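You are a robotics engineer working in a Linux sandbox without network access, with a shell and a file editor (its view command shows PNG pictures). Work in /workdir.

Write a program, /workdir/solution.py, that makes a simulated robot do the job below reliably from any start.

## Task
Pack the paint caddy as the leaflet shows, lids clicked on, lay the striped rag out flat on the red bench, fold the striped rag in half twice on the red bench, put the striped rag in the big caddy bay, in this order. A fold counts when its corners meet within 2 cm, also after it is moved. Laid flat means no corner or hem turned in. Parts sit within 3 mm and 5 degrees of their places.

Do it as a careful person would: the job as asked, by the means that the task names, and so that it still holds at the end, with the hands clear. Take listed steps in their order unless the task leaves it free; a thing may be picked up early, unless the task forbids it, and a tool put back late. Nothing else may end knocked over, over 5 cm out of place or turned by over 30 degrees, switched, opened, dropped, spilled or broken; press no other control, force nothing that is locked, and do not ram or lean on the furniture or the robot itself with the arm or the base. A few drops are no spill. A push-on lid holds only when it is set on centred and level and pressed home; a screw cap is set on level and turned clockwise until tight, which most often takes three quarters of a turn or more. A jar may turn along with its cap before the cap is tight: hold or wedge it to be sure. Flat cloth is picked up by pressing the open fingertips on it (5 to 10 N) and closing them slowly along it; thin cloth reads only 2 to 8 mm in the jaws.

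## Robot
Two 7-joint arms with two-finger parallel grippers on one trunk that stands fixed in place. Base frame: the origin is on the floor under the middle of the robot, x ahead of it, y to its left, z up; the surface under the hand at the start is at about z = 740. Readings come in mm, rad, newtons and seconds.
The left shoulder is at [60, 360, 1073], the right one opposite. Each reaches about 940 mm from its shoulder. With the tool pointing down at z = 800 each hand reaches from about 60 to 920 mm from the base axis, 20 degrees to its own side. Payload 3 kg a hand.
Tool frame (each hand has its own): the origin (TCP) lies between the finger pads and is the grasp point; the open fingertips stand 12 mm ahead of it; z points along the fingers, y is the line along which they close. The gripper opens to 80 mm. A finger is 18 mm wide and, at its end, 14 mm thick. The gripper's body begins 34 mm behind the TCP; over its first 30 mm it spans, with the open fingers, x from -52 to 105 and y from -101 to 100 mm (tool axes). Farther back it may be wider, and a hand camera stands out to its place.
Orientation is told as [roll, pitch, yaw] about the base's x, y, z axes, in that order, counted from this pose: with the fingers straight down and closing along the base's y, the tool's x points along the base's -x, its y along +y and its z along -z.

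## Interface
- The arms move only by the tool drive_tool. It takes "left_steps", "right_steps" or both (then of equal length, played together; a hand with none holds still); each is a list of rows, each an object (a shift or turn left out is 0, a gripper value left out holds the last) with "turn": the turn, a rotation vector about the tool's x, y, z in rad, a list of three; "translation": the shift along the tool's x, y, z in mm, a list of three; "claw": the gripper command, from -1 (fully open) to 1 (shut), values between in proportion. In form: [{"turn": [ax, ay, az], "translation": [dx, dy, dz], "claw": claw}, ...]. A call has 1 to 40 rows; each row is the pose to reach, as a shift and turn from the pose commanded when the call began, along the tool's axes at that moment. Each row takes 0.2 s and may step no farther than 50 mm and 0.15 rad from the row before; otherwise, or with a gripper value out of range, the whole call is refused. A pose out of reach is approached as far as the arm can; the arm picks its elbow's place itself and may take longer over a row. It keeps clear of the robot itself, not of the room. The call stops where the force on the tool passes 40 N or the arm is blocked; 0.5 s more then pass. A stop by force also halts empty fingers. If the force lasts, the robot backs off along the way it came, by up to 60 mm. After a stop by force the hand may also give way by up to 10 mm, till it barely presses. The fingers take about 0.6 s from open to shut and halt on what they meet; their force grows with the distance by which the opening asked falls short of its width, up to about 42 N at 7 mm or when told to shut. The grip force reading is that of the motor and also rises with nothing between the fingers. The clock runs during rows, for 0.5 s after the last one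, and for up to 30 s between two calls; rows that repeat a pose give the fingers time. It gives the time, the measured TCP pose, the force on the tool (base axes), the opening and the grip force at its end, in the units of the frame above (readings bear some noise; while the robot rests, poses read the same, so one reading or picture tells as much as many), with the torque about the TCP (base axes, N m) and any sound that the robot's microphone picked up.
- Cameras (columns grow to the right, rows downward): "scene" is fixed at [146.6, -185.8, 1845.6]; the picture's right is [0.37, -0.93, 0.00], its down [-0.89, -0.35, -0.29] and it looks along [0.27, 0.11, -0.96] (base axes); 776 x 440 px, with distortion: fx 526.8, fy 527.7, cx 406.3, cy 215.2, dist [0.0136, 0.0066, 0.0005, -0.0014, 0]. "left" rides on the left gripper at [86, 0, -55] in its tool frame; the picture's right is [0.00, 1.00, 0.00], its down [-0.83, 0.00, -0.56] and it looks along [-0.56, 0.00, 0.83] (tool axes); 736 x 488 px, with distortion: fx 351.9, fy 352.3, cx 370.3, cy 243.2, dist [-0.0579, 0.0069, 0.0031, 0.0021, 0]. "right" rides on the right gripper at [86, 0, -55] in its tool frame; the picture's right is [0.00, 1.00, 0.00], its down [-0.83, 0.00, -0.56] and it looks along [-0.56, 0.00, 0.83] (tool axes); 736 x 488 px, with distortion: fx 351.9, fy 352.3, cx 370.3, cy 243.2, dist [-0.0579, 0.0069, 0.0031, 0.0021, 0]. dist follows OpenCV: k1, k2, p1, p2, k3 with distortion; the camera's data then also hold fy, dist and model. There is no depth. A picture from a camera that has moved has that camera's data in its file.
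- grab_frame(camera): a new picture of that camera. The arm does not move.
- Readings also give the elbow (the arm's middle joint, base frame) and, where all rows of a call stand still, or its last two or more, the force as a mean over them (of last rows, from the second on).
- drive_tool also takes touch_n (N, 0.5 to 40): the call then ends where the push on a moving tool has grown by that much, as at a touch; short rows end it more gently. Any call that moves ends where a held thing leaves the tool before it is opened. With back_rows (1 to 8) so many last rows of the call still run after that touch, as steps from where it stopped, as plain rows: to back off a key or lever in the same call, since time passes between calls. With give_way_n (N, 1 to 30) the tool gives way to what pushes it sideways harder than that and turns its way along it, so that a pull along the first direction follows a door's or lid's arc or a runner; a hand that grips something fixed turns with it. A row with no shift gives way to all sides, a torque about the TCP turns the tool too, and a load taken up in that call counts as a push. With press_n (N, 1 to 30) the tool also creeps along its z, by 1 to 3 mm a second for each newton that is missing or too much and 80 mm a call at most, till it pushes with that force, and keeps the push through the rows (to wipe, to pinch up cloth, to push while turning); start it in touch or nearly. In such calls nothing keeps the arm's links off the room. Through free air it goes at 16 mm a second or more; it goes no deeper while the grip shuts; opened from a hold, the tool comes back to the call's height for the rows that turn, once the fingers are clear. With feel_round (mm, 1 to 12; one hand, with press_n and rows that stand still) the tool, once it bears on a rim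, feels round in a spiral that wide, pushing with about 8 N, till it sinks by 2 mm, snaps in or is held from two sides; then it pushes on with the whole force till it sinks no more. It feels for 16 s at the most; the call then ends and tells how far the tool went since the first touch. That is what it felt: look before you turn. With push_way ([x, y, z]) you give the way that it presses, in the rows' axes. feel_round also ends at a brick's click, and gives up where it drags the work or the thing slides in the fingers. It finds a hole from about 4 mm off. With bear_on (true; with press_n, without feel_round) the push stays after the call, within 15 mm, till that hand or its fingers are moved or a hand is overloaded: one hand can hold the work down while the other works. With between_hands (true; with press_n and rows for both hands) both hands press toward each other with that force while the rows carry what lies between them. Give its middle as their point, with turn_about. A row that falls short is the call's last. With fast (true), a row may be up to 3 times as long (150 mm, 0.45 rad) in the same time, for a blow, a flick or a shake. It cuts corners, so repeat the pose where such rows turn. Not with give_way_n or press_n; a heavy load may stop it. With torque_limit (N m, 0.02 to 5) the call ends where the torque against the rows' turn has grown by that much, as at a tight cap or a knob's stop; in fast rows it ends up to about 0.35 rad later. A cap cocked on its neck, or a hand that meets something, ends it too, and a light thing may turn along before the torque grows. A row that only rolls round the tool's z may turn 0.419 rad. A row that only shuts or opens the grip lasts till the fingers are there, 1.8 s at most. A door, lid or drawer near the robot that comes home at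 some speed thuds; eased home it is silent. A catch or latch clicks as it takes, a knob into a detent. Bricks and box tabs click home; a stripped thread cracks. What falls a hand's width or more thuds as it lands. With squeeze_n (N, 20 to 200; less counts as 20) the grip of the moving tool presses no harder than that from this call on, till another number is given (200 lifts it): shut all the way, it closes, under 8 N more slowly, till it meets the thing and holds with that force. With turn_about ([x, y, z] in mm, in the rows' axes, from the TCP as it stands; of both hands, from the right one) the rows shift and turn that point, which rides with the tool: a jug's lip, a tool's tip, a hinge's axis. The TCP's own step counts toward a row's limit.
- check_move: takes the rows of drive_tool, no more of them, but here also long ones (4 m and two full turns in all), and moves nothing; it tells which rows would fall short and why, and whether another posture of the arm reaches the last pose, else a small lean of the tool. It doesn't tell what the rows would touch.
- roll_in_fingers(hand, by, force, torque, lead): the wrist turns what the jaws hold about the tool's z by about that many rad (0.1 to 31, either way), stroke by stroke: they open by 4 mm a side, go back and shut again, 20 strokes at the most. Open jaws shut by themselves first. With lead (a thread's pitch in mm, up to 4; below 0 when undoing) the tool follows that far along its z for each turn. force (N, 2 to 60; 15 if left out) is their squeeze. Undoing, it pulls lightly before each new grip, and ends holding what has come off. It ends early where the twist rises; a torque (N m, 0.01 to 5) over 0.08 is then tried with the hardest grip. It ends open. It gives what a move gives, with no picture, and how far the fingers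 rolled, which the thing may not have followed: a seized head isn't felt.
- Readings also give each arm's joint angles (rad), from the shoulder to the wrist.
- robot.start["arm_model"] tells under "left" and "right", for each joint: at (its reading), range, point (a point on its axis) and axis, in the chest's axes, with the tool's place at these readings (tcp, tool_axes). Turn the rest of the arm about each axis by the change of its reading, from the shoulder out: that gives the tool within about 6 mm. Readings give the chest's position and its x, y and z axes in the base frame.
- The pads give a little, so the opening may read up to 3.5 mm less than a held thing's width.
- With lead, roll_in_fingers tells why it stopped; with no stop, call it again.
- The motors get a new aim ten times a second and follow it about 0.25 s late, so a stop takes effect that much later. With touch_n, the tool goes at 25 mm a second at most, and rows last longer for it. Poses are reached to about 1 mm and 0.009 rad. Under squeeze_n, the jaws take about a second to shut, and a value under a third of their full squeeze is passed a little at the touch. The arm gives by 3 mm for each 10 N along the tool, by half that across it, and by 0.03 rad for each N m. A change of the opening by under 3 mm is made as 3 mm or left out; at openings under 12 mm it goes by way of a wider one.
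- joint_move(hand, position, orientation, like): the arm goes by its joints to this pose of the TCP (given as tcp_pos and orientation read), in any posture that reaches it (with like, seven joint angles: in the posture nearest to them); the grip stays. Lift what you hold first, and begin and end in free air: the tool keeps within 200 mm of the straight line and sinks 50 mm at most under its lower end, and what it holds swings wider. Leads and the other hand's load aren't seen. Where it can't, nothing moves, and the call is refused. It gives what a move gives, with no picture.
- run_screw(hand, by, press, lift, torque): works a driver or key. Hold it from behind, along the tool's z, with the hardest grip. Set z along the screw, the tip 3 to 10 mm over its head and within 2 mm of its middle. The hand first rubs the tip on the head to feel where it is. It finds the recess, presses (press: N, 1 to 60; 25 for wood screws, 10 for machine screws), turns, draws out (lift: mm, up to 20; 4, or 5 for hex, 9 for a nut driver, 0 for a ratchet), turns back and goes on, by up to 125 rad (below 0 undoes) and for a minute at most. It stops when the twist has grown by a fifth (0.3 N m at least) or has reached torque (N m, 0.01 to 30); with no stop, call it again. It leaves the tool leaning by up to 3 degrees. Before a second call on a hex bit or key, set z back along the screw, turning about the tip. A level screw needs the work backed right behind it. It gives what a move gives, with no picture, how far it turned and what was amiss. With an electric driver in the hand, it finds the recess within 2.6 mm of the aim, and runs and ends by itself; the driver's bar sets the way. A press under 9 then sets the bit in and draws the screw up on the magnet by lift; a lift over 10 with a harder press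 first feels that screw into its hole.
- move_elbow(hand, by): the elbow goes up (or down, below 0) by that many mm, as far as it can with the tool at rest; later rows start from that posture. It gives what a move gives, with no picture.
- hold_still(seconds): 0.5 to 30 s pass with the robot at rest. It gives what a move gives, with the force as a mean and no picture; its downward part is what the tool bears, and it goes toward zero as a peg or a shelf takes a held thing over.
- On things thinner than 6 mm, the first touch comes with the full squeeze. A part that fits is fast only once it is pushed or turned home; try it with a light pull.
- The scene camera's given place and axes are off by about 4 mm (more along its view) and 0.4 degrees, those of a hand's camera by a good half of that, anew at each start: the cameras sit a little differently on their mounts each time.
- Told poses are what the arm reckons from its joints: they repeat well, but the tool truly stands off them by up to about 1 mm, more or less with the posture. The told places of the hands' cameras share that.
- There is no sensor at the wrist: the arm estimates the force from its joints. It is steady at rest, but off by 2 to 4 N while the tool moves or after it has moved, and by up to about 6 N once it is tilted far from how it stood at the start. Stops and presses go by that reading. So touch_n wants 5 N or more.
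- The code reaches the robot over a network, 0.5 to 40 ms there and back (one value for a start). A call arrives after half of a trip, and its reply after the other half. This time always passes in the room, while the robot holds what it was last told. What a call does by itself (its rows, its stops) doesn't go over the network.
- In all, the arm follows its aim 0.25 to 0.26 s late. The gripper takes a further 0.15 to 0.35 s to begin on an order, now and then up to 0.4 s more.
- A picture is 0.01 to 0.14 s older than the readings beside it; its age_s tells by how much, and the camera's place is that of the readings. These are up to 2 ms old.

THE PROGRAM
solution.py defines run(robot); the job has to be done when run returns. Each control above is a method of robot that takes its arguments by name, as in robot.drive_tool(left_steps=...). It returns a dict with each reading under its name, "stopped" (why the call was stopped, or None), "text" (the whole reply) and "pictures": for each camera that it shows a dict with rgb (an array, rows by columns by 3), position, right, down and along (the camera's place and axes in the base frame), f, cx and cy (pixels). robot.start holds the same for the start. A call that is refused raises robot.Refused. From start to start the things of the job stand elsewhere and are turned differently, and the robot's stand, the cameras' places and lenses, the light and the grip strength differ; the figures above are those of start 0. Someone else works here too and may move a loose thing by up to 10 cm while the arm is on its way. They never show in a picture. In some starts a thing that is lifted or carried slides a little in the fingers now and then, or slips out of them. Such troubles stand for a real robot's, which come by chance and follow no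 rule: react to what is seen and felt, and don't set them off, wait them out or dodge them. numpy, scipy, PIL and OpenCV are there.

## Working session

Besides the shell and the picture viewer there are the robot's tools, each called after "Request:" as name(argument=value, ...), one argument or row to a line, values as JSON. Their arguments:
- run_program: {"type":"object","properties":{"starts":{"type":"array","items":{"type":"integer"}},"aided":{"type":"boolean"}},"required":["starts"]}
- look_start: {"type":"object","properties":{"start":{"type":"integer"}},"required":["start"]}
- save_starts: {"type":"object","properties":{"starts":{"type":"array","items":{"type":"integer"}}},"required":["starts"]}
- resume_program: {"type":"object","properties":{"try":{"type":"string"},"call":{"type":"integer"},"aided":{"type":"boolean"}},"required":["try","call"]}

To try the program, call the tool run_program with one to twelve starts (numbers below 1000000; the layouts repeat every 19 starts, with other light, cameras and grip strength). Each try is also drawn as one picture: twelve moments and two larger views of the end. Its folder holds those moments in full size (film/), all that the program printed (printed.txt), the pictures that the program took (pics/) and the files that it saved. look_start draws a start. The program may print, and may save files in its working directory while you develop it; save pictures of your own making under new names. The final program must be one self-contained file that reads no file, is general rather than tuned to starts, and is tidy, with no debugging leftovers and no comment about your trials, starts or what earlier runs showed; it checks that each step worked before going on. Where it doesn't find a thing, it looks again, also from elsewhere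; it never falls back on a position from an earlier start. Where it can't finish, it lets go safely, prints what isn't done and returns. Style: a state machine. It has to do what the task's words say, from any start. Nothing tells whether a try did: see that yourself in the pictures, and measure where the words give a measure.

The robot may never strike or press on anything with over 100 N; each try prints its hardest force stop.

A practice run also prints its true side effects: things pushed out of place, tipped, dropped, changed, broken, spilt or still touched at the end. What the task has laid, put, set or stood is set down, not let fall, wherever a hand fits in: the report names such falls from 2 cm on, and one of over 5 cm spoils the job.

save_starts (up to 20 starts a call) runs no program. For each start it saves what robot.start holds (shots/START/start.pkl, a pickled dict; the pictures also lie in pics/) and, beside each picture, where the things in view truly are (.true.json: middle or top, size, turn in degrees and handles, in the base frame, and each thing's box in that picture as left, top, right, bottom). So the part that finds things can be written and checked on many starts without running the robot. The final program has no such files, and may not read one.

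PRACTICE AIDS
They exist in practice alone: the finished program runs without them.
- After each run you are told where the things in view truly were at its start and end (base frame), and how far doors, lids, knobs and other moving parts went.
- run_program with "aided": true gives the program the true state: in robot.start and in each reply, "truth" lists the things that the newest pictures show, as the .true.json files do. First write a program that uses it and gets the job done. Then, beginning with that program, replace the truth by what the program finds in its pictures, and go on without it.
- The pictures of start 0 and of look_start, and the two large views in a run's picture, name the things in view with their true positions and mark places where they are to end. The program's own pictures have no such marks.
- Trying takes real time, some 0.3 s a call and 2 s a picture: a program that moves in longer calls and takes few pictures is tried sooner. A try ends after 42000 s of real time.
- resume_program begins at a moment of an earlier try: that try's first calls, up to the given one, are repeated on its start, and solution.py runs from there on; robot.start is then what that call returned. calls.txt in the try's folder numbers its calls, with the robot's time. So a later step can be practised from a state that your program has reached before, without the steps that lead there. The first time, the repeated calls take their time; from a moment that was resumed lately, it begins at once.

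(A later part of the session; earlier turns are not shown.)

```bash
cd /workdir; cat parts/45_cloth.py; sed -n 1,260p parts/50_rag.py
```

```text
# ---------------------------------------------------------------- seeing the rag

RAG_LONG, RAG_SHORT, STRIPE_PITCH = 429.0, 292.0, 47.2
QUADRANTS = np.array([(-1, -1), (1, -1), (1, 1), (-1, 1)])


def tint(colours, channel):
    """How far red outweighs another channel."""
    return (colours[..., 0] - colours[..., channel]) / (colours[..., 0] + colours[..., channel] + 1e-3)


def handy(yaw):
    """Of a frame's yaw and its opposite, the one at which the hands can work on its y axis without crossing."""
    return wrap(yaw + math.pi / 4, math.pi) - math.pi / 4


class Outline:
    """The rag's shape from above: of the cells that look like cloth, the patch with the most stripes."""

    def __init__(self, grid, cloth, blue, shown):
        blobs, count = ndimage.label(ndimage.binary_opening(cloth & shown, np.ones((2, 2))))
        striped = ndimage.sum_labels(blue & (blobs > 0), blobs, np.arange(count + 1)) * grid.cell ** 2
        if striped.max() < 150:
            raise Setback("the rag is not to be seen")
        self.grid = grid
        self.mask = ndimage.binary_fill_holes(blobs == striped.argmax())
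        self.blue = blue & self.mask
        contours = cv2.findContours(self.mask.astype(np.uint8), cv2.RETR_EXTERNAL, cv2.CHAIN_APPROX_NONE)[0]
        cells = tuple(max(contours, key=len)[:, 0, ::-1].T)
        self.points = grid.xy[cells]
        self.cut = ndimage.binary_dilation(~shown, iterations=3)[cells]
        self.middle = grid.xy[self.mask].mean(axis=0)
        self.area = self.mask.sum() * grid.cell ** 2
        slope_x, slope_y = np.gradient(cv2.GaussianBlur(self.blue.astype(np.float32), (0, 0), 1.5))
        self.grain = (slope_x + 1j * slope_y) ** 2

    def corners(self, yaw=None):
        """Where its four straightened sides meet, in the order of QUADRANTS for a frame at about this yaw.

        Without a yaw, the frame's x runs along the longer sides.
        """
        middle, size, degrees = cv2.minAreaRect(self.points.astype(np.float32))
        turn = math.radians(degrees) + (math.pi / 2 if size[0] < size[1] else 0.0)
        turn = handy(turn) if yaw is None else yaw + wrap(turn - yaw, math.pi / 2)
        lines = []
        for angle in turn + np.arange(-2, 2) * math.pi / 2:
            out, along = within(np.array([*middle, angle]), self.points).T
            side = (out > out.max() - 30) & (abs(along) < 0.85 * along.max())
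            slope, offset = least_squares(lambda line: line[0] * along[side] + line[1] - out[side] if side.any() else 0,
                                          (0.0, out.max() - 3), loss="soft_l1").x
            normal = heading(angle) - np.clip(slope, -0.3, 0.3) * heading(angle + math.pi / 2)
            lines.append([*normal, normal @ middle + offset + self.grid.cell / 2])
        meeting = np.stack([lines, np.roll(lines, -1, axis=0)], axis=1)
        return np.linalg.solve(meeting[..., :2], meeting[..., 2:])[..., 0]

    def gaps(self, spots):
        """How far the outline stays from each of these spots."""
        return np.linalg.norm(self.points - spots[:, None], axis=2).min(axis=1)

    def bluntness(self, corners):
        """How wide the outline is just behind the tip of each corner; one that is turned in leaves it wide."""
        widths = []
        for corner, outward in zip(corners, pointing(corners)):
            depth, across = within(at(corner, bearing(-outward)), self.points).T
            widths.append(np.ptp(across[depth < depth.min() + 7]))
        return np.array(widths)

    def near(self, spot, reach):
        return np.linalg.norm(self.grid.xy - spot, axis=2) < reach

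    def inward(self, tip):
        return unit(self.grid.xy[self.mask & self.near(tip, 45)].mean(axis=0) - tip)

    def tips(self):
        """Where the outline comes to a point, those most like a corner first."""
        disc = cv2.getStructuringElement(cv2.MORPH_ELLIPSE, (int(22 / self.grid.cell) * 2 + 1,) * 2).astype(np.float32)
        filled = self.grid.read(cv2.filter2D(self.mask.astype(np.float32), -1, disc / disc.sum()), self.points)
        pointed = (filled == ndimage.minimum_filter1d(filled, 31, mode="wrap")) & (filled < 0.47)
        pointed &= ~ndimage.maximum_filter1d(self.cut, 9, mode="wrap")
        merit = np.linalg.norm(self.points - self.middle, axis=1) / 1500 - filled
        return self.points[pointed][np.argsort(-merit[pointed])]

    def stripes(self, spot, reach):
        """The direction of the stripes near a spot; they run along the rag's long sides."""
        return heading(np.angle(self.grain[self.near(spot, reach)].sum()) / 2 + math.pi / 2)

    def hems(self):
        """The long edges that lie open from tip to tip, the cleanest first.

        Each is given as its right tip, its left tip, and the way it faces along the x of the frame between them.
        A long edge runs with the stripes beside it; with no hem turned in, it also keeps their spacing.
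        """
        found, slopes = [], np.arange(-0.2, 0.201, 0.005)
        cells, grain, blue = self.grid.xy[self.mask], self.grain[self.mask], self.blue[self.mask]
        for right, left in itertools.combinations(sorted(self.tips(), key=lambda tip: tip @ (0.35, 1)), 2):
            frame, length = between(right, left), norm(left - right)
            way = -math.copysign(1, within(frame, self.middle)[0])
            out, along = (within(frame, cells) * (way, 1)).T
            close, beside = (-65 < out) & (out < 0), blue & (-105 < out) & (out < -12)
            if not -95 < length - RAG_LONG < 25 or (close & blue).sum() * self.grid.cell ** 2 < 500 or not beside.any():
                continue
            parallel = (grain[close].sum() * np.exp(-2j * frame[2])).real / abs(grain[close]).sum()
            waves = np.exp(2j * math.pi * (out[beside] + 3 - slopes[:, None] * along[beside]) / STRIPE_PITCH).mean(axis=1)
            best = abs(waves).argmax()
            astray = max(abs(np.angle(waves[best])) * STRIPE_PITCH / math.pi, abs(slopes[best]) * length)
            cost = astray + abs(length - RAG_LONG) / 2 - 40 * abs(waves[best]) - 200 * parallel
            if parallel > 0.75 and self.area > 0.4 * RAG_LONG * RAG_SHORT:
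                found.append((cost, right, left, way))
        return [hem[1:] for hem in sorted(found, key=lambda hem: hem[0])]

    def top_corner(self, frame):
        """By its stripes, how far the top layer ends short of a frame's y axis and of its x axis; and their slope.

        The frame lies at the loose corner of the twice folded rag; one long hem of the rag is blue, the other white.
        """
        x, y = within(frame, self.grid.xy[self.blue]).T
        near, slopes = abs(y + 60) < 40, np.arange(-0.25, 0.251, 0.01)
        inner = near & (35 < x) & (x < 120)
        waves = np.exp(2j * math.pi * (x[inner] - slopes[:, None] * y[inner]) / STRIPE_PITCH).sum(axis=1)
        best = abs(waves).argmax()
        first = 3.5 if (near & (x < 25)).sum() * self.grid.cell ** 2 > 150 else -3.5
        short = (np.angle(waves[best]) * STRIPE_PITCH / math.tau - first + 8) % STRIPE_PITCH - 8
        stripe = np.sort(np.append(y[(abs(x - slopes[best] * y - short - first - STRIPE_PITCH) < 2) & (y > -70)], -70))
        return short, -stripe[np.append(np.diff(stripe) > 4, True).argmax()], slopes[best]

    def pattern(self, frame, reach):
        """A pattern, in this frame, by which to find again the part of the outline near the frame's y axis."""
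        local = within(frame, self.grid.xy)
        depth = ndimage.distance_transform_edt(self.mask) + ndimage.distance_transform_edt(~self.mask)
        band = (depth * self.grid.cell < 9) & (abs(local[..., 0]) < reach)
        return [(local[band & self.mask][::7], NOT_BARE, 1.0), (local[band & ~self.mask][::7], votes(BARE), 1.0)]


def side_lengths(corners):
    """Lengths of the two sides along x, and of the two along y."""
    return np.linalg.norm(np.roll(corners, -1, axis=0) - corners, axis=1).reshape(2, 2).T


def pointing(corners):
    """The way that each corner points."""
    return [unit(unit(corner - before) + unit(corner - after))
            for before, corner, after in zip(np.roll(corners, 1, axis=0), corners, np.roll(corners, -1, axis=0))]


def between(right, left):
    """The frame midway between two spots whose y axis runs from the first to the second."""
    return np.array([*(right + left)[:2] / 2, wrap(bearing(left - right) - math.pi / 2)])


def subframe(frame, x, y, yaw=0.0):
    return np.array([*placed(frame, (x, y)), frame[2] + yaw])


def rag_on_bench(site, views):
    grid = Grid(site.bench, 640, 2.0)
    cells = grid.level(BENCH_Z + 3)
    seen = np.array([view.classes_at(cells) for view in views])
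    redness = np.array([tint(view.colours_at(cells), 1) for view in views])
    shown = (seen != HIDDEN) & site.on_bench(cells, 8)
    if not np.isin(seen[shown], BARE).any():
        raise Setback("the bench is not to be seen")
    bare = shown & (redness > 0.58 * np.median(redness[shown & np.isin(seen, BARE)]))
    return Outline(grid, ~bare.any(axis=0), (seen == BLUE).any(axis=0), shown.any(axis=0))


def rag_in_bay(site, view):
    grid = Grid(placed(site.caddy, BAY_MIDDLE), 260, 1.5)
    cells = grid.level(CADDY_FLOOR + 5)
    seen, warmth = view.classes_at(cells), tint(view.colours_at(cells), 2)
    rim = placed(site.caddy, [[at(BAY_MIDDLE + xy, CADDY_TOP) for xy in border(*(BAY_HALF + 3), 20)]])
    shown = (seen != HIDDEN) & (within(site.caddy, grid.xy)[..., 1] > BAY_MIDDLE[1] - BAY_HALF[1] - 10)
    return Outline(grid, warmth < 0.72 * np.median(tint(view.colours_at(rim), 2)), seen == BLUE, shown)


# ---------------------------------------------------------------- handling the rag
# Work with both hands is planned in a frame that has the left hand on its +y side. A lane is such a frame on
# free bench; a path lists (distance still to go along its x, height of the hands, roll of the hands).

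PINCH_Z, CLEAR_Z = BENCH_Z + 19, BENCH_Z + 290
PINCH_FORCE, HEM_OPENING = 8.0, 40.0
TRAIL_PATH = [(550, 1255, 0), (490, 1230, 0), (90, 830, 0), (0, 800, 0)]
SPAN_PATH = [(300, 1020, 0), (280, 990, 0), (80, 800, 0), (0, 765, 0)]
# The cloth keeps a sharp bend, so the hands let a hem go while they still hold it up, rolled in line with it.
HEM_Z, HEM_ROLL = BENCH_Z + 56, 0.6
HEM_EXIT = (-20, HEM_Z + 8, HEM_ROLL)
# Into the bay: (y of the crease in the caddy's frame, height, roll of the hand).
STOW_PATH = [(280, 762, 0.0), (230, 790, -0.25), (175, 815, -0.45), (105, 815, -0.45), (47, 790, -0.25), (-1, 774, -0.3)]
SPREAD_PATH = [(330, BENCH_Z + 305, 0), (285, BENCH_Z + 275, 0), (90, HEM_Z + 20, 0.3), (10, HEM_Z, HEM_ROLL)]
# By the number of folds made: the least and the most that the outline's sides may measure along x and y,
# and how far it may stay from the corners of its straightened sides.
NEAT_SIZES = np.array([[(420, 283), (446, 306)], [(288, 210), (308, 222.5)], [(138, 205), (166, 232)]])
NEAT_GAPS = (11.0, 9.0, 17.0)
NEAT_MISFIT, MOST_MISFIT = 17.8, 20.0
# Seconds after which the rag is not begun anew.
PATIENCE = 9000.0
# For either fold: the fingers' distance from the sides, the hands' tilts to try, the aim's offset,
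# and by how much the crease is lifted on the way, which leaves it round.
FOLD_INSETS, FOLD_TILTS = (32.0, 25.0), ((0.02, 0.04), (0.045, 0.06, 0.08))
FOLD_OFFSETS, FOLD_LIFTS = ((6.0, -3.0), (7.5, 2.0)), ((5.0, 5.0), (18.0, 0.0))
FOLD_OPENING, FOLD_HOLD = 46.0, 36.0
# Grips to try on the last crease: the inner finger's distance from it, the opening, the tilt and the least width
# held; each with its share of the way from the crease's middle to its closed end.
EDGE_GRIP, DEEP_GRIP = (18.0, 32.0, 0.11, 3.0), (42.0, 52.0, 0.06, 0.7)
CREASE_GRIPS = [(EDGE_GRIP, share) for share in (0.0, 0.82, 0.88, 0.79)] + [(DEEP_GRIP, 0.0)] * 2


def first_of(choices):
    return next(filter(None, choices), {})


def pair(gap, lean=0.0):
    """Both hands back to back on a frame's y axis, closing along its x."""
    return {hand: (np.array([0, SIDE[hand] * gap / 2, 0]), attitude(-SIDE[hand] * math.pi / 2, -lean)) for hand in HANDS}


def alone(hand, roll=0.0):
    """One hand at a frame's origin, closing along its y."""
    return {hand: (np.zeros(3), attitude(0.0, 0.0, roll))}


def shifted(poses, frame, shift):
    """Poses of hands, given in a frame and shifted in it, in the base frame."""
    return {hand: (placed(frame, place + shift), turned(UP * frame[2]) @ axes) for hand, (place, axes) in poses.items()}


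def leeway(place):
    """How far a hand may lean to gain reach; the higher it is, the farther."""
    return np.interp(place[2] - BENCH_Z, (28, 38, 55, 190, 310, 400), (0.0, 0.2, 0.3, 0.45, 0.55, 0.95))


def eased(hand, place, axes):
    """Above the bench, a hand leans away from its shoulder, or toward it, if it needs to for its reach."""
    hinge = unit(np.cross(place - SHOULDER[hand], UP))
    for _ in range(round(leeway(place) / 0.025)):
        span = stretch(hand, place, axes)
        lean = np.sign(span - np.clip(span, WRIST_NEAR + 10, WRIST_FAR - 10))
        axes = turned(0.025 * (-1 if wrist_bend(hand, place, axes) < LEAST_BEND - 0.03 else lean) * hinge) @ axes
    return place, axes


def tilted(poses, inward, angle):
    """Poses at an edge of the cloth, rolled so that the outer finger, which has none under it, nears the bench."""
    return {hand: (place, turned(angle * np.cross(at(inward, 0), UP)) @ axes) for hand, (place, axes) in poses.items()}


def widened(grips, gain):
    return {hand: (place + (0, SIDE[hand] * gain / 2, 0), axes) for hand, (place, axes) in grips.items()}


def along(grips, lane, way, path):
    """The stations of hands that follow a path on a lane, this way along its x."""
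    return [shifted({hand: (place, turned([0, way * roll, 0]) @ axes) for hand, (place, axes) in grips.items()},
                    lane, (-way * togo, 0, z)) for togo, z, roll in path]


def fold_path(half, lifts, roll=0.0):
    """Over a crease and down at a slant, so that the flap hangs straight; only the last bit draws it taut."""
    slant = [(togo, BENCH_Z + togo - 10 + lift, share * roll)
             for togo, lift, share in zip((half, 0.62 * half, 56), (*lifts, 0), (0, 0, 0.6))]
    return [(1.5 * half, BENCH_Z + 0.8 * half, 0), *slant, (21, BENCH_Z + 38, roll)]


def last_roll(grips, lane):
    """How far the wrists can roll as the hands end a fold on this lane."""
    for roll in (0.5, 0.4, 0.3, 0.2):
        poses = along(grips, lane, -1, [(-9, BENCH_Z + 46, roll)])[0]
        if all(wrist_bend(hand, *pose) > LEAST_BEND for hand, pose in poses.items()):
            break
    return roll


class Folder:
    """The states that lay the rag out flat, fold it twice and put it in the big bay."""

    def __init__(self, site):
        self.site, self.arms = site, site.arms
        self.spot = self.outline = self.corners = self.yaw = None
        self.tips, self.smoothed, self.facing, self.shunned = [], False, -1, 0
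        self.hangs = self.short_hangs = self.misses = self.spreads = self.slides = 0
        self.folds = self.done = 0

    # -- looking

    def blanked(self, hand, view):
        """A hand's picture without the caddy, the leaflet and the other arm."""
        self.site.hide_caddy(view)
        self.site.hide_leaflet(view)
        place, axes = self.arms.pose(OTHER[hand])
        hull = place + HAND_HULL @ axes.T
        view.hide(hull)
        view.hide(np.vstack([hull[-4:], hull[-4:] - hull[-4:].mean(axis=0) + self.arms.reading[OTHER[hand] + "_elbow"]]))
        return view

    def see(self, hand, spot, distance):
        """The rag's outline near a spot; where part of it is out of sight, the hand looks again from elsewhere."""
        views = []
        for yaw in (0.0, 0.6, -0.6):
            target = at(spot + 0.2 * distance * heading(yaw), BENCH_Z)
            views.append(self.blanked(hand, self.site.look_at(hand, target, distance, attitude(yaw, 0.5))))
            self.outline = rag_on_bench(self.site, views)
            spot = self.spot = self.outline.middle
            if self.site.busy or not self.outline.cut.any():
                break
        return self.outline

    # -- planning and moving

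    def can_pinch(self, poses):
        points = self.site.obstacles()
        return all(in_reach(hand, place, axes, 4) and clearance(place, axes, 46, points) > 2
                   for hand, (place, axes) in poses.items())

    def pinch_pose(self, hand, spot, yaw, leans=(0.0, 0.15, -0.15, 0.3, -0.3, -0.45)):
        """A hand and its pose for a pinch at a spot, with the first of these leans that will do; else nothing.

        Leans that leave the wrist straight come last, as the arm then presses unsteadily.
        """
        choices = sorted(({hand: (at(spot, PINCH_Z), attitude(yaw, -lean))} for lean in leans),
                         key=lambda poses: wrist_bend(hand, *poses[hand]) < 0.13)
        return first_of(filter(self.can_pinch, choices))

    def fold_poses(self, frame, length):
        """Poses for both hands near the ends of an edge that lies on a frame's y axis and faces its x, or None."""
        poses = {}
        for hand in HANDS:
            spot = placed(frame, (FOLD_OPENING / 2 - FOLD_HOLD, SIDE[hand] * (length / 2 - FOLD_INSETS[self.folds])))
            leans = (0.27, 0.35, 0.15, 0.05) if hand == "right" else (0.2, 0.3) if self.folds else (0.2, 0.1, 0.0)
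            poses.update(self.pinch_pose(hand, spot, frame[2] - SIDE[hand] * math.pi / 2, leans))
        return poses if len(poses) == 2 else None

    def lane(self, footprint, stations, later, yaws, spots=None):
        """The cost of the best frame, if any, where a footprint lies free and the hands reach; and that frame.

        Room for the stations of later work, the first of the yaws and a place in line with the bay are preferred.
        """
        site = self.site
        spots = Grid(site.bench, 640, 10.0).xy.reshape(-1, 2) if spots is None else spots
        spots = np.pad(spots[site.room(spots) > 0], ((0, 0), (0, 1)))
        best, least = None, np.inf
        for yaw in yaws:
            turn = np.array([0, 0, yaw])
            covered = spots[:, None, :2] + placed(turn, footprint)
            margins = [site.room(covered).min(axis=1) - 2]
            musts = margins[:]
            for hand, (place, axes) in [pose for poses in stations + later for pose in shifted(poses, turn, 0).items()]:
                span = stretch(hand, spots + place, axes)
                room = site.above_furniture(spots[:, None] + place + HAND_HULL @ axes.T).min(axis=1)
                reach = np.minimum(WRIST_FAR - 4 - span, span - WRIST_NEAR - 15) + 145 * leeway(place)
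                bend = 30 + 150 * (wrist_bend(hand, spots + place, axes) - LEAST_BEND)
                musts.append(np.minimum(reach, room - 2))
                margins.append(np.minimum(musts[-1], bend))
            cost = np.exp(-np.maximum(margins + 2 * margins[:1], -200) / 20).sum(axis=0) + 0.6 * abs(yaw - yaws[0])
            cost += abs(within(site.caddy, covered.mean(axis=1))[:, 0]) / 500 + 3 * np.less(margins, 0).sum(axis=0)
            cost[np.min(musts[:1 + sum(map(len, stations))], axis=0) < 0] = np.inf
            if cost.min(initial=np.inf) < least:
                best, least = np.array([*spots[cost.argmin(), :2], yaw]), cost.min()
        return least, best

    def follow(self, stations, **options):
        return self.arms.travel({hand: [eased(hand, *poses[hand]) for poses in stations]
                                 for hand in stations[0]}, **options)

    def closing_in(self, frame, gap, lean):
        """Stations high over a frame that take the hands from side by side to close together on its y axis."""
        return [shifted(pair(gap + share * (320 - gap), lean), subframe(frame, 0, 0, -share * frame[2]), (0, 0, CLEAR_Z))
                for share in (1.0, 0.75, 0.5, 0.25, 0.0)]

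    def approach(self, poses, opening):
        routes = {hand: self.site.way(hand, place + 90 * UP, axes) for hand, (place, axes) in poses.items()}
        self.arms.travel(routes, opening=opening)

    def close_in(self, frame, gap, lean, opening):
        stations = self.closing_in(frame, gap, lean)
        self.arms.travel({hand: self.site.way(hand, *pose) for hand, pose in stations[0].items()}, opening=opening)
        self.follow(stations[1:])

    def press_on(self, poses, opening, force):
        self.follow([shifted(poses, np.zeros(3), 22 * UP)], opening=opening)
        self.follow([poses], touch_n=10)
        self.arms.jaws(list(poses), [opening] * 3, press_n=force)

    def pinch(self, poses, opening, anchor=(0, 0), check=True):
        """Press the open fingertips on the cloth and close them; a finger on the anchor's side stays where it is."""
        arms = self.arms
        self.press_on(poses, opening, PINCH_FORCE)
        gaps = [opening] * 3 + [*np.linspace(opening, 13, int(opening / 6)), 0, 0, 0, 0]
        lagging = [opening, *gaps[:-4], 6, 6, 6]
        self.site.busy += list(poses)
        arms.play({hand: [(arms.aim[hand][0] + at(anchor, 0) * (opening - lag) / 2, axes, gap)
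                          for gap, lag in zip(gaps if any(anchor) else gaps[:-2], lagging)]
                   for hand, (_, axes) in poses.items()}, press_n=PINCH_FORCE)
        if check:
            self.check_hold()

    def holds(self, hand):
        return 0.7 < self.arms.width(hand) < 25

    def check_hold(self):
        for hand in self.site.busy:
            if not self.holds(hand):
                raise Setback(f"the rag is not in the {hand} hand")

    def grips(self, frame):
        """The poses of the hands that hold the rag, in a frame and without their height."""
        return {hand: (at(within(frame, place), 0), turned(-UP * frame[2]) @ axes)
                for hand, (place, axes) in self.arms.aim.items() if hand in self.site.busy}

    def drape(self, frame, ways, path, size, yaws, rise, later=lambda way: [], span=None):
        """Lift the rag off a frame, turn with it to a free lane, and lay it down along that; gives the lane.

        The lane also suits the stations of later work. With a span, the hands draw the held edge taut first.
        """
        arms, hands = self.arms, self.site.busy
        grips = self.grips(frame)
        slack = span - norm(grips["left"][0] - grips["right"][0]) if span else 0.0
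        plans = []
        for rank, way in enumerate(ways):
            footprint = border(size[0] / 2, size[1] / 2, 9) + (way * (20 - size[0] / 2), 0)
            stations = along(widened(grips, slack), np.zeros(3), way, path + ([HEM_EXIT] if span else []))
            cost, lane = self.lane(footprint, stations, later(way), yaws)
            plans.append((cost + 12 * rank, way, lane, footprint))
        _, way, lane, footprint = min(plans, key=lambda plan: plan[0])
        if lane is None:
            raise Setback("there is no room for the rag on the bench")
        self.spot = placed(lane, footprint.mean(axis=0))
        start = along(grips, lane, way, path)[0]
        before, after = (angles(hands[0], *poses[hands[0]])[0][0] for poses in (arms.aim, start))
        change = subframe(lane, -way * path[0][0], 0) - frame
        change[2] = after - before + wrap(change[2] - after + before)
        self.follow([shifted(grips, frame + share * change, (0, 0, rise + share * (path[0][1] - rise)))
                     for share in np.arange(6) / 6] + [start], speed=180)
        self.check_hold()
```

```bash
cd /workdir; sed -n 260,729p parts/50_rag.py
```

```text
        self.check_hold()
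        if span:
            grips = widened(grips, self.pull_taut(slack))
        self.follow(along(grips, lane, way, path[1:]), speed=140)
        self.check_hold()
        return lane

    def pull_taut(self, slack):
        """Draw the hands apart till the edge between them is straight; tells by how much."""
        arms = self.arms
        before = arms.aim["left"][0] - arms.aim["right"][0]

        def spread(by, **options):
            return self.follow([{hand: (place + SIDE[hand] * unit(before) * by / 2, axes)
                                 for hand, (place, axes) in arms.aim.items()}], **options)

        spread(-8)
        stopped = spread(max(slack, 0) + 42, speed=10, touch_n=5)
        if not stopped and abs((arms.force("left") - arms.force("right")) @ unit(before)) < 6:
            raise Setback("the rag's edge does not come taut")
        spread(-6)
        return max(norm(arms.aim["left"][0] - arms.aim["right"][0]) - norm(before), 0.0)

    def let_go(self, opening=40, exits=((0, 0, 90),), keep=()):
        arms, hands = self.arms, [hand for hand in self.site.busy if hand not in keep]
        self.site.busy = list(keep)
        arms.jaws(hands, [opening])
        self.follow([{hand: (arms.aim[hand][0] + step, arms.aim[hand][1]) for hand in hands} for step in exits], speed=90)

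    def set_aside(self):
        """Put the rag down on free bench from the one hand that holds it."""
        place = self.arms.aim[self.site.busy[0]][0]
        height = max(place[2], BENCH_Z + 240)
        path = [(60, height, 0), (0, BENCH_Z + 45, 0)]
        self.drape(at(place, 0), [-1], path, (260, 400), (0.0, -0.5, 0.5), height)
        self.let_go(JAW)

    # -- seeing how far the work has come

    def spent(self):
        """The share of the time allowed that has passed."""
        return self.arms.reading["time"] / PATIENCE

    def read_rag(self):
        """See how the rag lies, and go on from there."""
        site = self.site
        site.clutter, self.arms.tolerance = np.zeros((0, 3)), 15.0
        if self.spot is None:
            if self.hangs and self.part_in_bay() is not None:
                return State.CHECK_BAY
            views = [self.blanked(hand, view) for hand, view in zip(HANDS, site.overview(self.hangs + 1))]
            self.spot = rag_on_bench(site, views).middle
        self.see("left", self.spot, (470, 340, 290)[self.folds])
        site.retreat()
        neat = self.is_neat()
        if self.folds == 0 and self.has_size() and not self.smoothed:
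            return State.SMOOTH_RAG
        if self.folds == 2 and self.outline.area < 0.35 * RAG_LONG * RAG_SHORT and not self.smoothed:
            return State.UNCURL_RAG
        if neat:
            self.done = self.folds + 1
            return (State.FOLD_ONCE, State.FOLD_TWICE, State.STOW_RAG)[self.folds]
        return self.begin_anew()

    def begin_anew(self):
        """Spread the rag by a long edge if one lies open; else hang it, if it is folded near a loose corner."""
        if self.spent() > 1:
            return State.GIVE_UP
        self.tips = sorted(self.outline.tips(), key=lambda tip: norm(tip - self.corners[3]))[:1] if self.folds else []
        self.short_hangs, self.done, self.folds = 2 * (self.folds == 2), 0, 0
        return State.SPREAD_RAG if self.spreads < 4 and self.take_edge() else State.HANG_RAG

    def is_neat(self, loft=1):
        """Whether the outline is the oblong that the folds made so far should give; less strictly as time runs out."""
        outline = self.outline
        corners = self.corners = outline.corners(self.yaw if self.folds else None)
        return (self.has_size() and outline.gaps(corners).max() < NEAT_GAPS[self.folds]
                and outline.area > 0.97 * side_lengths(corners).mean(axis=1).prod()
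                and (self.folds > 0 or outline.bluntness(corners).max() < 24)
                and (self.folds < 2 or self.misfit(loft) < NEAT_MISFIT + 28 * max(self.spent() - 0.7, 0)))

    def has_size(self):
        sides, (least, most) = side_lengths(self.corners), NEAT_SIZES[self.folds]
        return (least < sides.min(axis=1)).all() and (sides.max(axis=1) < most).all()

    def misfit(self, loft):
        """About how far apart the corners of the twice folded rag lie; its crease has loft till it is pressed.

        The stripes tell where the top layer ends; a layer that ends short makes the other half of its sheet stand out.
        """
        corners = self.corners
        (_, length), (crease, width) = side_lengths(corners) - loft * np.array([(4, 4), (6, 1)])
        short, aside, slope = self.outline.top_corner(at(corners[3], between(corners[0], corners[3])[2]))
        along = max(short - 1 - 2 * loft, 8 * (1 - short), 1.5 * abs(length - 146))
        across = max(aside, 1.5 * abs(width - 215), 2 * abs(crease - 217.5), 1.3 * self.outline.gaps(corners)[3])
        return math.hypot(along, across) + max(250 * (-slope - 0.02), 100 * (slope - 0.05), 0)

    def part_in_bay(self):
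        """Look into the big bay; gives the middle of what lies in it of the rag, if anything does."""
        site = self.site
        view = site.find_caddy_from_above()
        try:
            self.outline = rag_in_bay(site, view)
        except Setback:
            return None
        cells = self.outline.grid.xy
        inside = self.outline.mask & (abs(within(site.caddy, cells) - BAY_MIDDLE) < BAY_HALF).all(axis=-1)
        depth = ndimage.distance_transform_edt(inside) * self.outline.grid.cell
        return cells[depth > 0.9 * depth.max()].mean(axis=0) if depth.max() > 20 else None

    # -- laying it flat

    def take_edge(self):
        """Pinch both ends of a long edge that lies open; false if there is none in reach."""
        for right, left, way in sorted(self.outline.hems(), key=lambda hem: self.spreads and hem[2] == self.shunned)[:2]:
            yaw, poses = between(right, left)[2], {}
            for hand, tip in (("left", left), ("right", right)):
                spot, square = tip + 20 * self.outline.inward(tip), yaw - SIDE[hand] * math.pi / 2
                poses.update(first_of(self.pinch_pose(hand, spot, square + spin) for spin in (0.0, -0.3, 0.3, -0.6)))
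            if len(poses) == 2:
                self.spreads, self.facing, inward = self.spreads + 1, way, -way * heading(yaw)
                self.approach(poses, 44)
                self.pinch(tilted(poses, inward, 0.02), 44, 0.4 * inward)
                return True
        return False

    def tip_grip(self, tips, depth):
        """A hand and its pose for pinching the rag this far from one of its tips, and the way that tip points."""
        for hand in HANDS:
            for tip in tips:
                outward = bearing(-self.outline.inward(tip))
                place = at(tip - depth * heading(outward), PINCH_Z)
                choices = itertools.product((0.2, LEAST_BEND), (0.0, -0.15, 0.15, -0.3, 0.3), (-1, -3, 1, 3, -2, 2))
                for bend, lean, spin in choices:
                    poses = {hand: (place, attitude(outward + spin * math.pi / 4, lean))}
                    if wrist_bend(hand, *poses[hand]) > bend and self.can_pinch(poses):
                        return hand, poses, outward
        raise Setback("the rag is out of reach")

    def hang_rag(self):
        """Lift the rag and trail it onto the bench: what hangs lowest, and lies last, is a corner.

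        A tip is taken with a narrow pinch, and with a wide one after a miss. Where layers cling together,
        so that the rag hangs short, a narrow pinch well inside takes the top one alone.
        """
        site, arms = self.site, self.arms
        self.hangs, self.spreads = self.hangs + 1, 0
        depth, opening = (85, 40) if self.short_hangs % 3 == 2 else (55, 60) if self.misses % 2 else (19, 40)
        hand, poses, outward = self.tip_grip([*self.tips, *np.roll(self.outline.tips(), -(self.hangs // 3), axis=0)], depth)
        place, axes = poses[hand]
        site.go(hand, place + 100 * UP, axes, opening=opening)
        self.misses += 1
        self.pinch(poses, opening)
        self.misses = 0
        if hand == "right":
            self.set_aside()
            return State.READ_RAG
        facing = np.clip(wrap(bearing(axes[:, 1]) - outward + 0.8) - 0.8, -2.6, 0.9)
        frame = at(place, bearing(axes[:, 1]) - facing)
        tail = {h: (np.array([-450, 0, PINCH_Z]), attitude(-math.pi / 2 * (h == "left"))) for h in HANDS}
        lane = self.drape(frame, [1], TRAIL_PATH, (500, 200), np.radians([90, 75, 105, 60, 120]), BENCH_Z + 170,
                          lambda way: [tail])
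        outline = self.see("right", placed(lane, (-370, 0)), 380)
        self.tips = outline.points[[within(lane, outline.points)[:, 0].argmin()]]
        if norm(self.tips[0] - lane[:2]) > 375:
            self.short_hangs = 0
            return State.SPAN_RAG
        self.short_hangs += 1
        return self.lay_back()

    def lay_back(self):
        """Lower the trailed rag and let it go, to hang it by its other end."""
        self.arms.move("left", at(self.arms.aim["left"][0], BENCH_Z + 40))
        self.let_go(JAW)
        return State.HANG_RAG if self.spent() < 1 else State.GIVE_UP

    def span_rag(self):
        """Hold the rag by two opposite corners and lay it down: the other two then point away from the hands."""
        arms, outline, tip = self.arms, self.outline, self.tips[0]
        axis = unit(arms.aim["left"][0][:2] - tip)
        stripes = outline.stripes(tip + 50 * axis, 70)
        way = math.copysign(1, wrap(bearing(stripes) - bearing(axis), math.pi))
        inward = outline.inward(tip)
        poses = self.pinch_pose("right", tip + 20 * inward, bearing(inward) + way * 0.7)
        if not poses:
            return self.lay_back()
        self.approach(poses, 40)
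        self.pinch(poses, 40)
        frame = between(arms.aim["right"][0], arms.aim["left"][0])
        ends = [shifted(pair(410), np.array([-way * 110, -side * 75, side * way * 0.58]), UP * PINCH_Z) for side in (1, -1)]
        self.drape(frame, [way], SPAN_PATH, (250, 540), np.radians([0, 12, -12, 24, -24, -36]), BENCH_Z + 200,
                   lambda _: ends)
        self.let_go(60)
        return State.READ_RAG

    def spread_rag(self):
        """Held by the two corners of a long edge, the rag hangs open and can be laid out.

        It is turned over, so that the pinched hem, and a corner that has curled under, come to lie on top.
        Where the bench leaves no room for that, the opposite edge is taken the next time.
        """
        def folding(way):
            middle = np.array([way * (20 - RAG_SHORT / 2), 0, 0])
            return (along(pair(240, 0.1), middle - UP * math.pi / 2, -1, [(200, PINCH_Z, 0)])
                    + along(pair(175, 0.27), middle, -1, [(-155, HEM_Z, 0.4)]))

        frame = between(self.arms.aim["right"][0], self.arms.aim["left"][0])
        lane = self.drape(frame, [-self.facing, self.facing], SPREAD_PATH, (RAG_SHORT + 10, RAG_LONG + 90),
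                          np.radians([0, 6, -6, 14, 22, 30]), BENCH_Z + 220, folding, RAG_LONG - 34)
        outward, poses = unit(lane[:2] - self.spot), {}
        if self.facing * outward @ heading(lane[2]) > 0:
            self.shunned = self.facing
        for hand in HANDS:
            spot = self.arms.aim[hand][0][:2] - 21 * outward - 12 * SIDE[hand] * heading(lane[2] + math.pi / 2)
            poses.update(self.pinch_pose(hand, spot, lane[2] - SIDE[hand] * math.pi / 2))
        self.smoothed, self.slides = False, 0
        self.let_hem_go(outward)
        if len(poses) == 2:
            self.iron_hem(shifted(poses, np.zeros(3), at(-34 * outward, 0)), at(outward, 0))
        self.site.retreat()
        return State.READ_RAG

    def let_hem_go(self, way):
        """Open the fingers and draw them from under the hem in this direction, so that it sinks."""
        poses = {hand: self.arms.aim[hand] for hand in self.site.busy}
        self.site.busy = []
        self.arms.jaws(list(poses), [HEM_OPENING])
        self.follow([shifted(tilted(poses, -way, roll), np.zeros(3), at(onward * way, rise))
                     for onward, rise, roll in ((30, 8, 0.0), (36, 60, -0.3))], speed=70)

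    def smooth_rag(self):
        """Stroke outward over each corner with the shut fingertips just above the cloth, and press it down."""
        arms, self.smoothed = self.arms, True
        for corner, outward in zip(self.corners, pointing(self.corners)):
            choices = (self.pinch_pose(hand, corner - 16 * outward, yaw) for hand in HANDS for yaw in (0.0, -0.8, 0.8))
            for hand, (place, axes) in first_of(choices).items():
                place = place + UP * (BENCH_Z + 7.5 - lowest_of_hand(place, axes, 0))
                start = place - at(75 * outward, 0)
                self.site.go(hand, start + 45 * UP, axes, opening=0)
                arms.travel({hand: [(start, axes), (place, axes)]}, speed=90)
                arms.move(hand, place - 7 * UP, touch_n=6)
                arms.move(hand, place + 45 * UP)
        return State.READ_RAG

    # -- folding it and putting it away

    def find_again(self, frame, guess, reach):
        """Where the hands' cameras now show the end of the rag that lay on a frame's y axis."""
        views, pattern = [self.site.look(hand) for hand in HANDS], self.outline.pattern(frame, 60)
        for reach, step, cell in ((reach, 2.0, 3.0), (5, 0.4, 1.0)):
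            guess, score = match_pattern(views, pattern, BENCH_Z + 3, guess, reach,
                                         guess[2] + np.radians(step * np.arange(-4, 5)), cell)
        if score < 0.35:
            raise Setback("the rag is not where it had been seen")
        return guess

    def halving_lane(self, target, grips):
        """How far the rag is best drawn along in the first fold, for the sake of both folds; gives its trailing end."""
        middle = np.array([RAG_LONG / 4, 0, math.pi / 2])
        stations = (along(grips, np.zeros(3), -1, [(5, BENCH_Z + 40, 0.5)])
                    + along(pair(165, 0.27), middle, -1, [(130, PINCH_Z, 0), (-150, HEM_Z, 0.4)]))
        _, lane = self.lane(placed(middle, border(RAG_SHORT / 2, RAG_LONG / 4, 9)), [], stations, target[2:],
                            placed(target, patch(0, 380, 0, 0, 39, 1)))
        return target if lane is None else lane

    def left_behind(self, source):
        """Whether a layer still lies where the loose corners of the lifted edge were."""
        spots = placed(at(self.corners[2], source[2]), [[at(xy, BENCH_Z + 2) for xy in patch(-18, -8, -70, -15, 4, 10)]])
        return (tint(self.site.look("left").colours_at(spots), 1) < 0.55 * tint(BENCH_COLOUR, 1)).mean() > 0.3

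    def take_layers(self, poses, source):
        """Pinch an edge and raise it a little; where a layer slips or bunches, try again with more tilt."""
        inward = -heading(source[2])
        for tilt in FOLD_TILTS[self.folds]:
            self.pinch(tilted(poses, inward, tilt), FOLD_OPENING, inward, check=False)
            grips, low = self.grips(subframe(source, 3 - FOLD_HOLD, 0)), dict(self.arms.aim)
            self.follow([shifted(low, np.zeros(3), at(20 * inward, 40))], speed=90)
            bunched = self.arms.width("left") > 8 and tilt < FOLD_TILTS[self.folds][-1]
            if all(map(self.holds, HANDS)) and not (self.folds and (bunched or self.left_behind(source))):
                return grips
            self.follow([shifted(low, np.zeros(3), 5 * UP)], speed=90)
            self.site.busy = []
        raise Setback("the rag's edge is not in both hands")

    def fold_over(self):
        """Take an end of the rag by its corners and lay it on the opposite end."""
        corners, folds = self.corners, self.folds
        source, target = between(corners[1], corners[2]), between(corners[0], corners[3])
        poses = self.fold_poses(source, norm(corners[2] - corners[1]))
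        if poses is None:
            return State.DRAW_RAG if self.slides < 2 else self.begin_anew()
        gap, half = norm(poses["left"][0] - poses["right"][0]), norm((source - target)[:2]) / 2
        self.close_in(source, gap, 0.25, FOLD_OPENING)
        grips, path = self.take_layers(poses, source), fold_path(half, FOLD_LIFTS[folds])
        lane = target if folds else self.halving_lane(target, grips)
        self.follow(along(grips, target, -1, path[:1]) + along(grips, lane, -1, path[:3]), speed=120)
        self.check_hold()
        lane = self.find_again(target, lane, 45)
        aside = folds * (norm(corners[3] - corners[0]) - norm(corners[2] - corners[1])) / 2
        goal = subframe(lane, FOLD_OFFSETS[folds][0], FOLD_OFFSETS[folds][1] + aside)
        self.follow(along(grips, goal, -1, fold_path(half, FOLD_LIFTS[folds], last_roll(grips, goal))[3:]), speed=90)
        self.check_hold()
        self.let_hem_go(-heading(lane[2]))
        self.folds, self.yaw = folds + 1, lane[2] if folds else handy(lane[2] + math.pi / 2)
        room = self.site.beside_caddy(placed(lane, patch(half, half, -RAG_SHORT / 2, RAG_SHORT / 2, 1, 5))).min()
        onward = 0.0 if folds else max(102 - room, 0.0)
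        poses = along(widened(grips, 2 * (FOLD_INSETS[folds] - 19)), lane, -1, [(84, PINCH_Z + 3 * self.folds, 0)])[0]
        self.iron_hem(poses, at(-heading(lane[2]), 0), onward)
        self.spot, self.smoothed, self.slides = placed(lane, (half / 2 - onward, 0)), False, 0
        self.follow(self.closing_in(subframe(lane, 130, 0), gap, 0.25)[::-1])
        self.site.retreat()
        return State.READ_RAG

    def iron_hem(self, poses, outward, onward=0.0):
        """Smooth both corners of a hem that has just been laid down, and draw them on.

        The fingertips press on the cloth and spread: the inner one stays and holds it, the outer one strokes it.
        """
        arms = self.arms
        self.follow([shifted(poses, np.zeros(3), 55 * UP)], opening=12)
        for hand, (place, axes) in poses.items():
            poses.update(tilted({hand: (place, axes)}, outward, 0.012 - axes[2, 1] * np.sign(axes[:, 1] @ outward)))
        self.press_on(poses, 12, 6)
        gaps = [12, 12, *np.linspace(12, JAW, 10), JAW, JAW]
        arms.play({hand: [(arms.aim[hand][0] + outward * (lag - 12) / 2, axes, gap) for gap, lag in zip(gaps, [12, *gaps])]
                   for hand, (_, axes) in poses.items()}, press_n=6)
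        if onward:
            self.follow([shifted(arms.aim, np.zeros(3), onward * outward)], speed=60, press_n=5)
        self.follow([shifted(arms.aim, np.zeros(3), 75 * UP)], speed=120)

    def dab(self, hand, place):
        """Press the shut fingertips on the cloth below a place, and rise again."""
        arms = self.arms
        arms.move(hand, place + 45 * UP, opening=0)
        arms.move(hand, place, speed=60)
        arms.jaws([hand], [0] * 3, press_n=5)
        arms.move(hand, place + 60 * UP, speed=90)

    def uncurl_rag(self):
        """The top corner stays curled from the fold; a slight ridge, raised beside it and pressed flat, turns it down."""
        arms, self.smoothed = self.arms, True
        hem = between(self.corners[0], self.corners[3])
        corner, inward = subframe(at(self.corners[3], hem[2]), 0, -16), at(heading(hem[2]), 0)
        poses = self.pinch_pose("left", placed(corner, (34, 0)), hem[2] - math.pi / 2, (0.1, 0.0, 0.2, -0.1, 0.3))
        if poses:
            self.approach(poses, 36)
            self.press_on(shifted(poses, np.zeros(3), 3 * UP), 36, 6)
            place, axes = arms.aim["left"]
            gaps = [36] * 3 + [*np.linspace(36, 22, 4), 22, 22, 22]
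            arms.play({"left": [(place + inward * (36 - lag) / 2, poses["left"][1], gap)
                                for gap, lag in zip(gaps, [36, *gaps])]}, press_n=6)
            arms.move("left", arms.aim["left"][0] + 50 * UP, speed=60)
            self.dab("left", poses["left"][0] + 2 * UP)
        return State.READ_RAG

    def slide(self, hand, ground, start, goal):
        """Press the spread fingertips on the rag and slide it from one frame to another."""
        arms = self.arms
        place, axes = shifted(alone(hand), start, UP * (ground + 18))[hand]
        self.site.go(hand, place + 45 * UP, axes, opening=JAW)
        self.slides += 1
        arms.move(hand, place, touch_n=10)
        arms.jaws([hand], [JAW] * 3, press_n=7)
        low = arms.aim[hand][0][2]
        self.follow([shifted(alone(hand), start + share * (goal - start), UP * low) for share in (0.5, 1.0)],
                    speed=60, spin=0.5, press_n=7)
        arms.move(hand, arms.aim[hand][0] + 70 * UP, speed=90)

    def draw_rag(self):
        """Draw the rag by the end that stays down in the next fold, so that the hands can get at the other."""
        target = between(self.corners[0], self.corners[3])
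        distance = np.clip(self.site.room(self.corners[[0, 3]]).min() - 2, 10, 35)
        self.slide("left", BENCH_Z, subframe(target, 40, 0), subframe(target, 40 - distance, 0))
        return State.READ_RAG

    def turn_rag(self):
        """Slide the folded rag round till its crease faces the big bay."""
        goal = subframe(self.site.caddy, 0, STOW_PATH[0][0] + 99, -math.pi / 2)
        self.slide("left", BENCH_Z, subframe(between(*self.corners[1:3]), -RAG_SHORT / 4 - 3, 0), goal)
        self.spot, self.yaw = goal[:2], goal[2]
        return State.READ_RAG

    def take_crease(self, frame, length):
        """Pinch the crease on a frame's x axis and raise it; tells where, and how far it reaches beyond the fingers.

        In the middle, a flat crease may slip under the outer finger; near its closed end it is rounder.
        """
        arms, inward = self.arms, heading(frame[2] + math.pi / 2)
        for (hold, opening, tilt, least), share in CREASE_GRIPS:
            poses = shifted(alone("right"), frame, (-share * length / 2, hold - opening / 2, PINCH_Z + 3))
            self.approach(poses, opening)
            self.pinch(tilted(poses, inward, tilt), opening, inward, check=False)
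            low = arms.aim["right"][0]
            with contextlib.suppress(Setback):
                arms.move("right", at(low, STOW_PATH[0][1] + 4), speed=60)
                if arms.width("right") > least:
                    return -share * length / 2, hold / 2
                arms.move("right", low + 3 * UP, speed=60)
            self.let_go(20, [30 * UP])
        raise Setback("the rag's crease is not in the hand")

    def stow_rag(self):
        """Draw the folded rag by its crease over the caddy's side, so that its layers never hang free."""
        site, arms = self.site, self.arms
        frame = subframe(between(self.corners[1], self.corners[2]), 0, 0, math.pi / 2)
        if abs(wrap(frame[2] - site.caddy[2])) > 0.15 or abs(within(site.caddy, frame[:2])[0]) > 25:
            return State.TURN_RAG if self.slides < 4 else self.begin_anew()
        site.find_caddy_from_above()
        aside, beyond = self.take_crease(frame, norm(self.corners[2] - self.corners[1]))
        start = within(site.caddy, arms.aim["right"][0])[1] - beyond
        self.follow([shifted(alone("right", roll), site.caddy, (aside * np.interp(y, (47, 230), (0.75, 1)), y + beyond, z))
                     for y, z, roll in STOW_PATH if y < start - 20], speed=70)
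        self.check_hold()
        onward, laid = at(heading(site.caddy[2] - math.pi / 2), 0), arms.aim["right"][0]
        arms.move("right", laid + 4 * onward - 9 * UP, touch_n=8)
        self.slides = 0
        self.let_go(20, [3 * onward + 15 * UP, 10 * onward + 50 * UP])
        self.dab("right", at(laid - beyond * onward, CADDY_FLOOR + 21))
        return State.CHECK_BAY

    def centre_rag(self):
        """Slide the folded rag off the bay's walls."""
        caddy, corners = self.site.caddy, self.corners
        start = between(corners[1:3].mean(axis=0), corners[[0, 3]].mean(axis=0))
        self.slide("right", CADDY_FLOOR, subframe(start, 0, 8), subframe(caddy, BAY_MIDDLE[0], BAY_MIDDLE[1] + 8))
        return State.CHECK_BAY

    def check_bay(self):
        """The rag has to lie within the bay, folded as it was; else it is taken out to be done again."""
        site = self.site
        middle, self.yaw = self.part_in_bay(), site.caddy[2] - math.pi / 2
        if middle is None:
            raise Setback("the rag is not in the big bay")
        if self.folds == 2:
            neat = self.is_neat(loft=0)
            room = (BAY_HALF - abs(within(site.caddy, self.outline.points) - BAY_MIDDLE)).min()
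            if -85 < room < 4 and self.slides < 2:
                return State.CENTRE_RAG
            if neat and room > -6 and self.misfit(loft=0) < MOST_MISFIT:
                return State.DONE
            if (neat and room > -6) or self.spent() > 1:
                self.done = 2
                return State.GIVE_UP
        self.done = self.folds = 0
        spot = BAY_MIDDLE + np.clip(within(site.caddy, middle) - BAY_MIDDLE, (-90, 0), (90, 40))
        poses = shifted(alone("right"), site.caddy, at(spot, CADDY_FLOOR + 22))
        self.approach(poses, 60)
        self.pinch(poses, 60)
        self.arms.move("right", self.arms.aim["right"][0] + 300 * UP, speed=120)
        self.set_aside()
        return State.READ_RAG

    def recover(self):
        """After a setback: put the rag down if it is still held, rise clear and look for it anew."""
        site, arms = self.site, self.arms
        keep = [hand for hand in site.busy if self.holds(hand) and arms.place(hand)[2] > BENCH_Z + 70][:1]
        free, site.busy = [hand for hand in site.busy if hand not in keep], keep
        if free:
            arms.jaws(free, [HEM_OPENING])
        site.retreat()
        for hand in keep:
            try:
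                site.go(OTHER[hand], *PARKING[OTHER[hand]])
                self.set_aside()
            except Setback:
                arms.move(hand, at(arms.aim[hand][0], BENCH_Z + 45), touch_n=6)
                self.let_go()
            site.retreat()
        self.spot = None
        return State.READ_RAG
```

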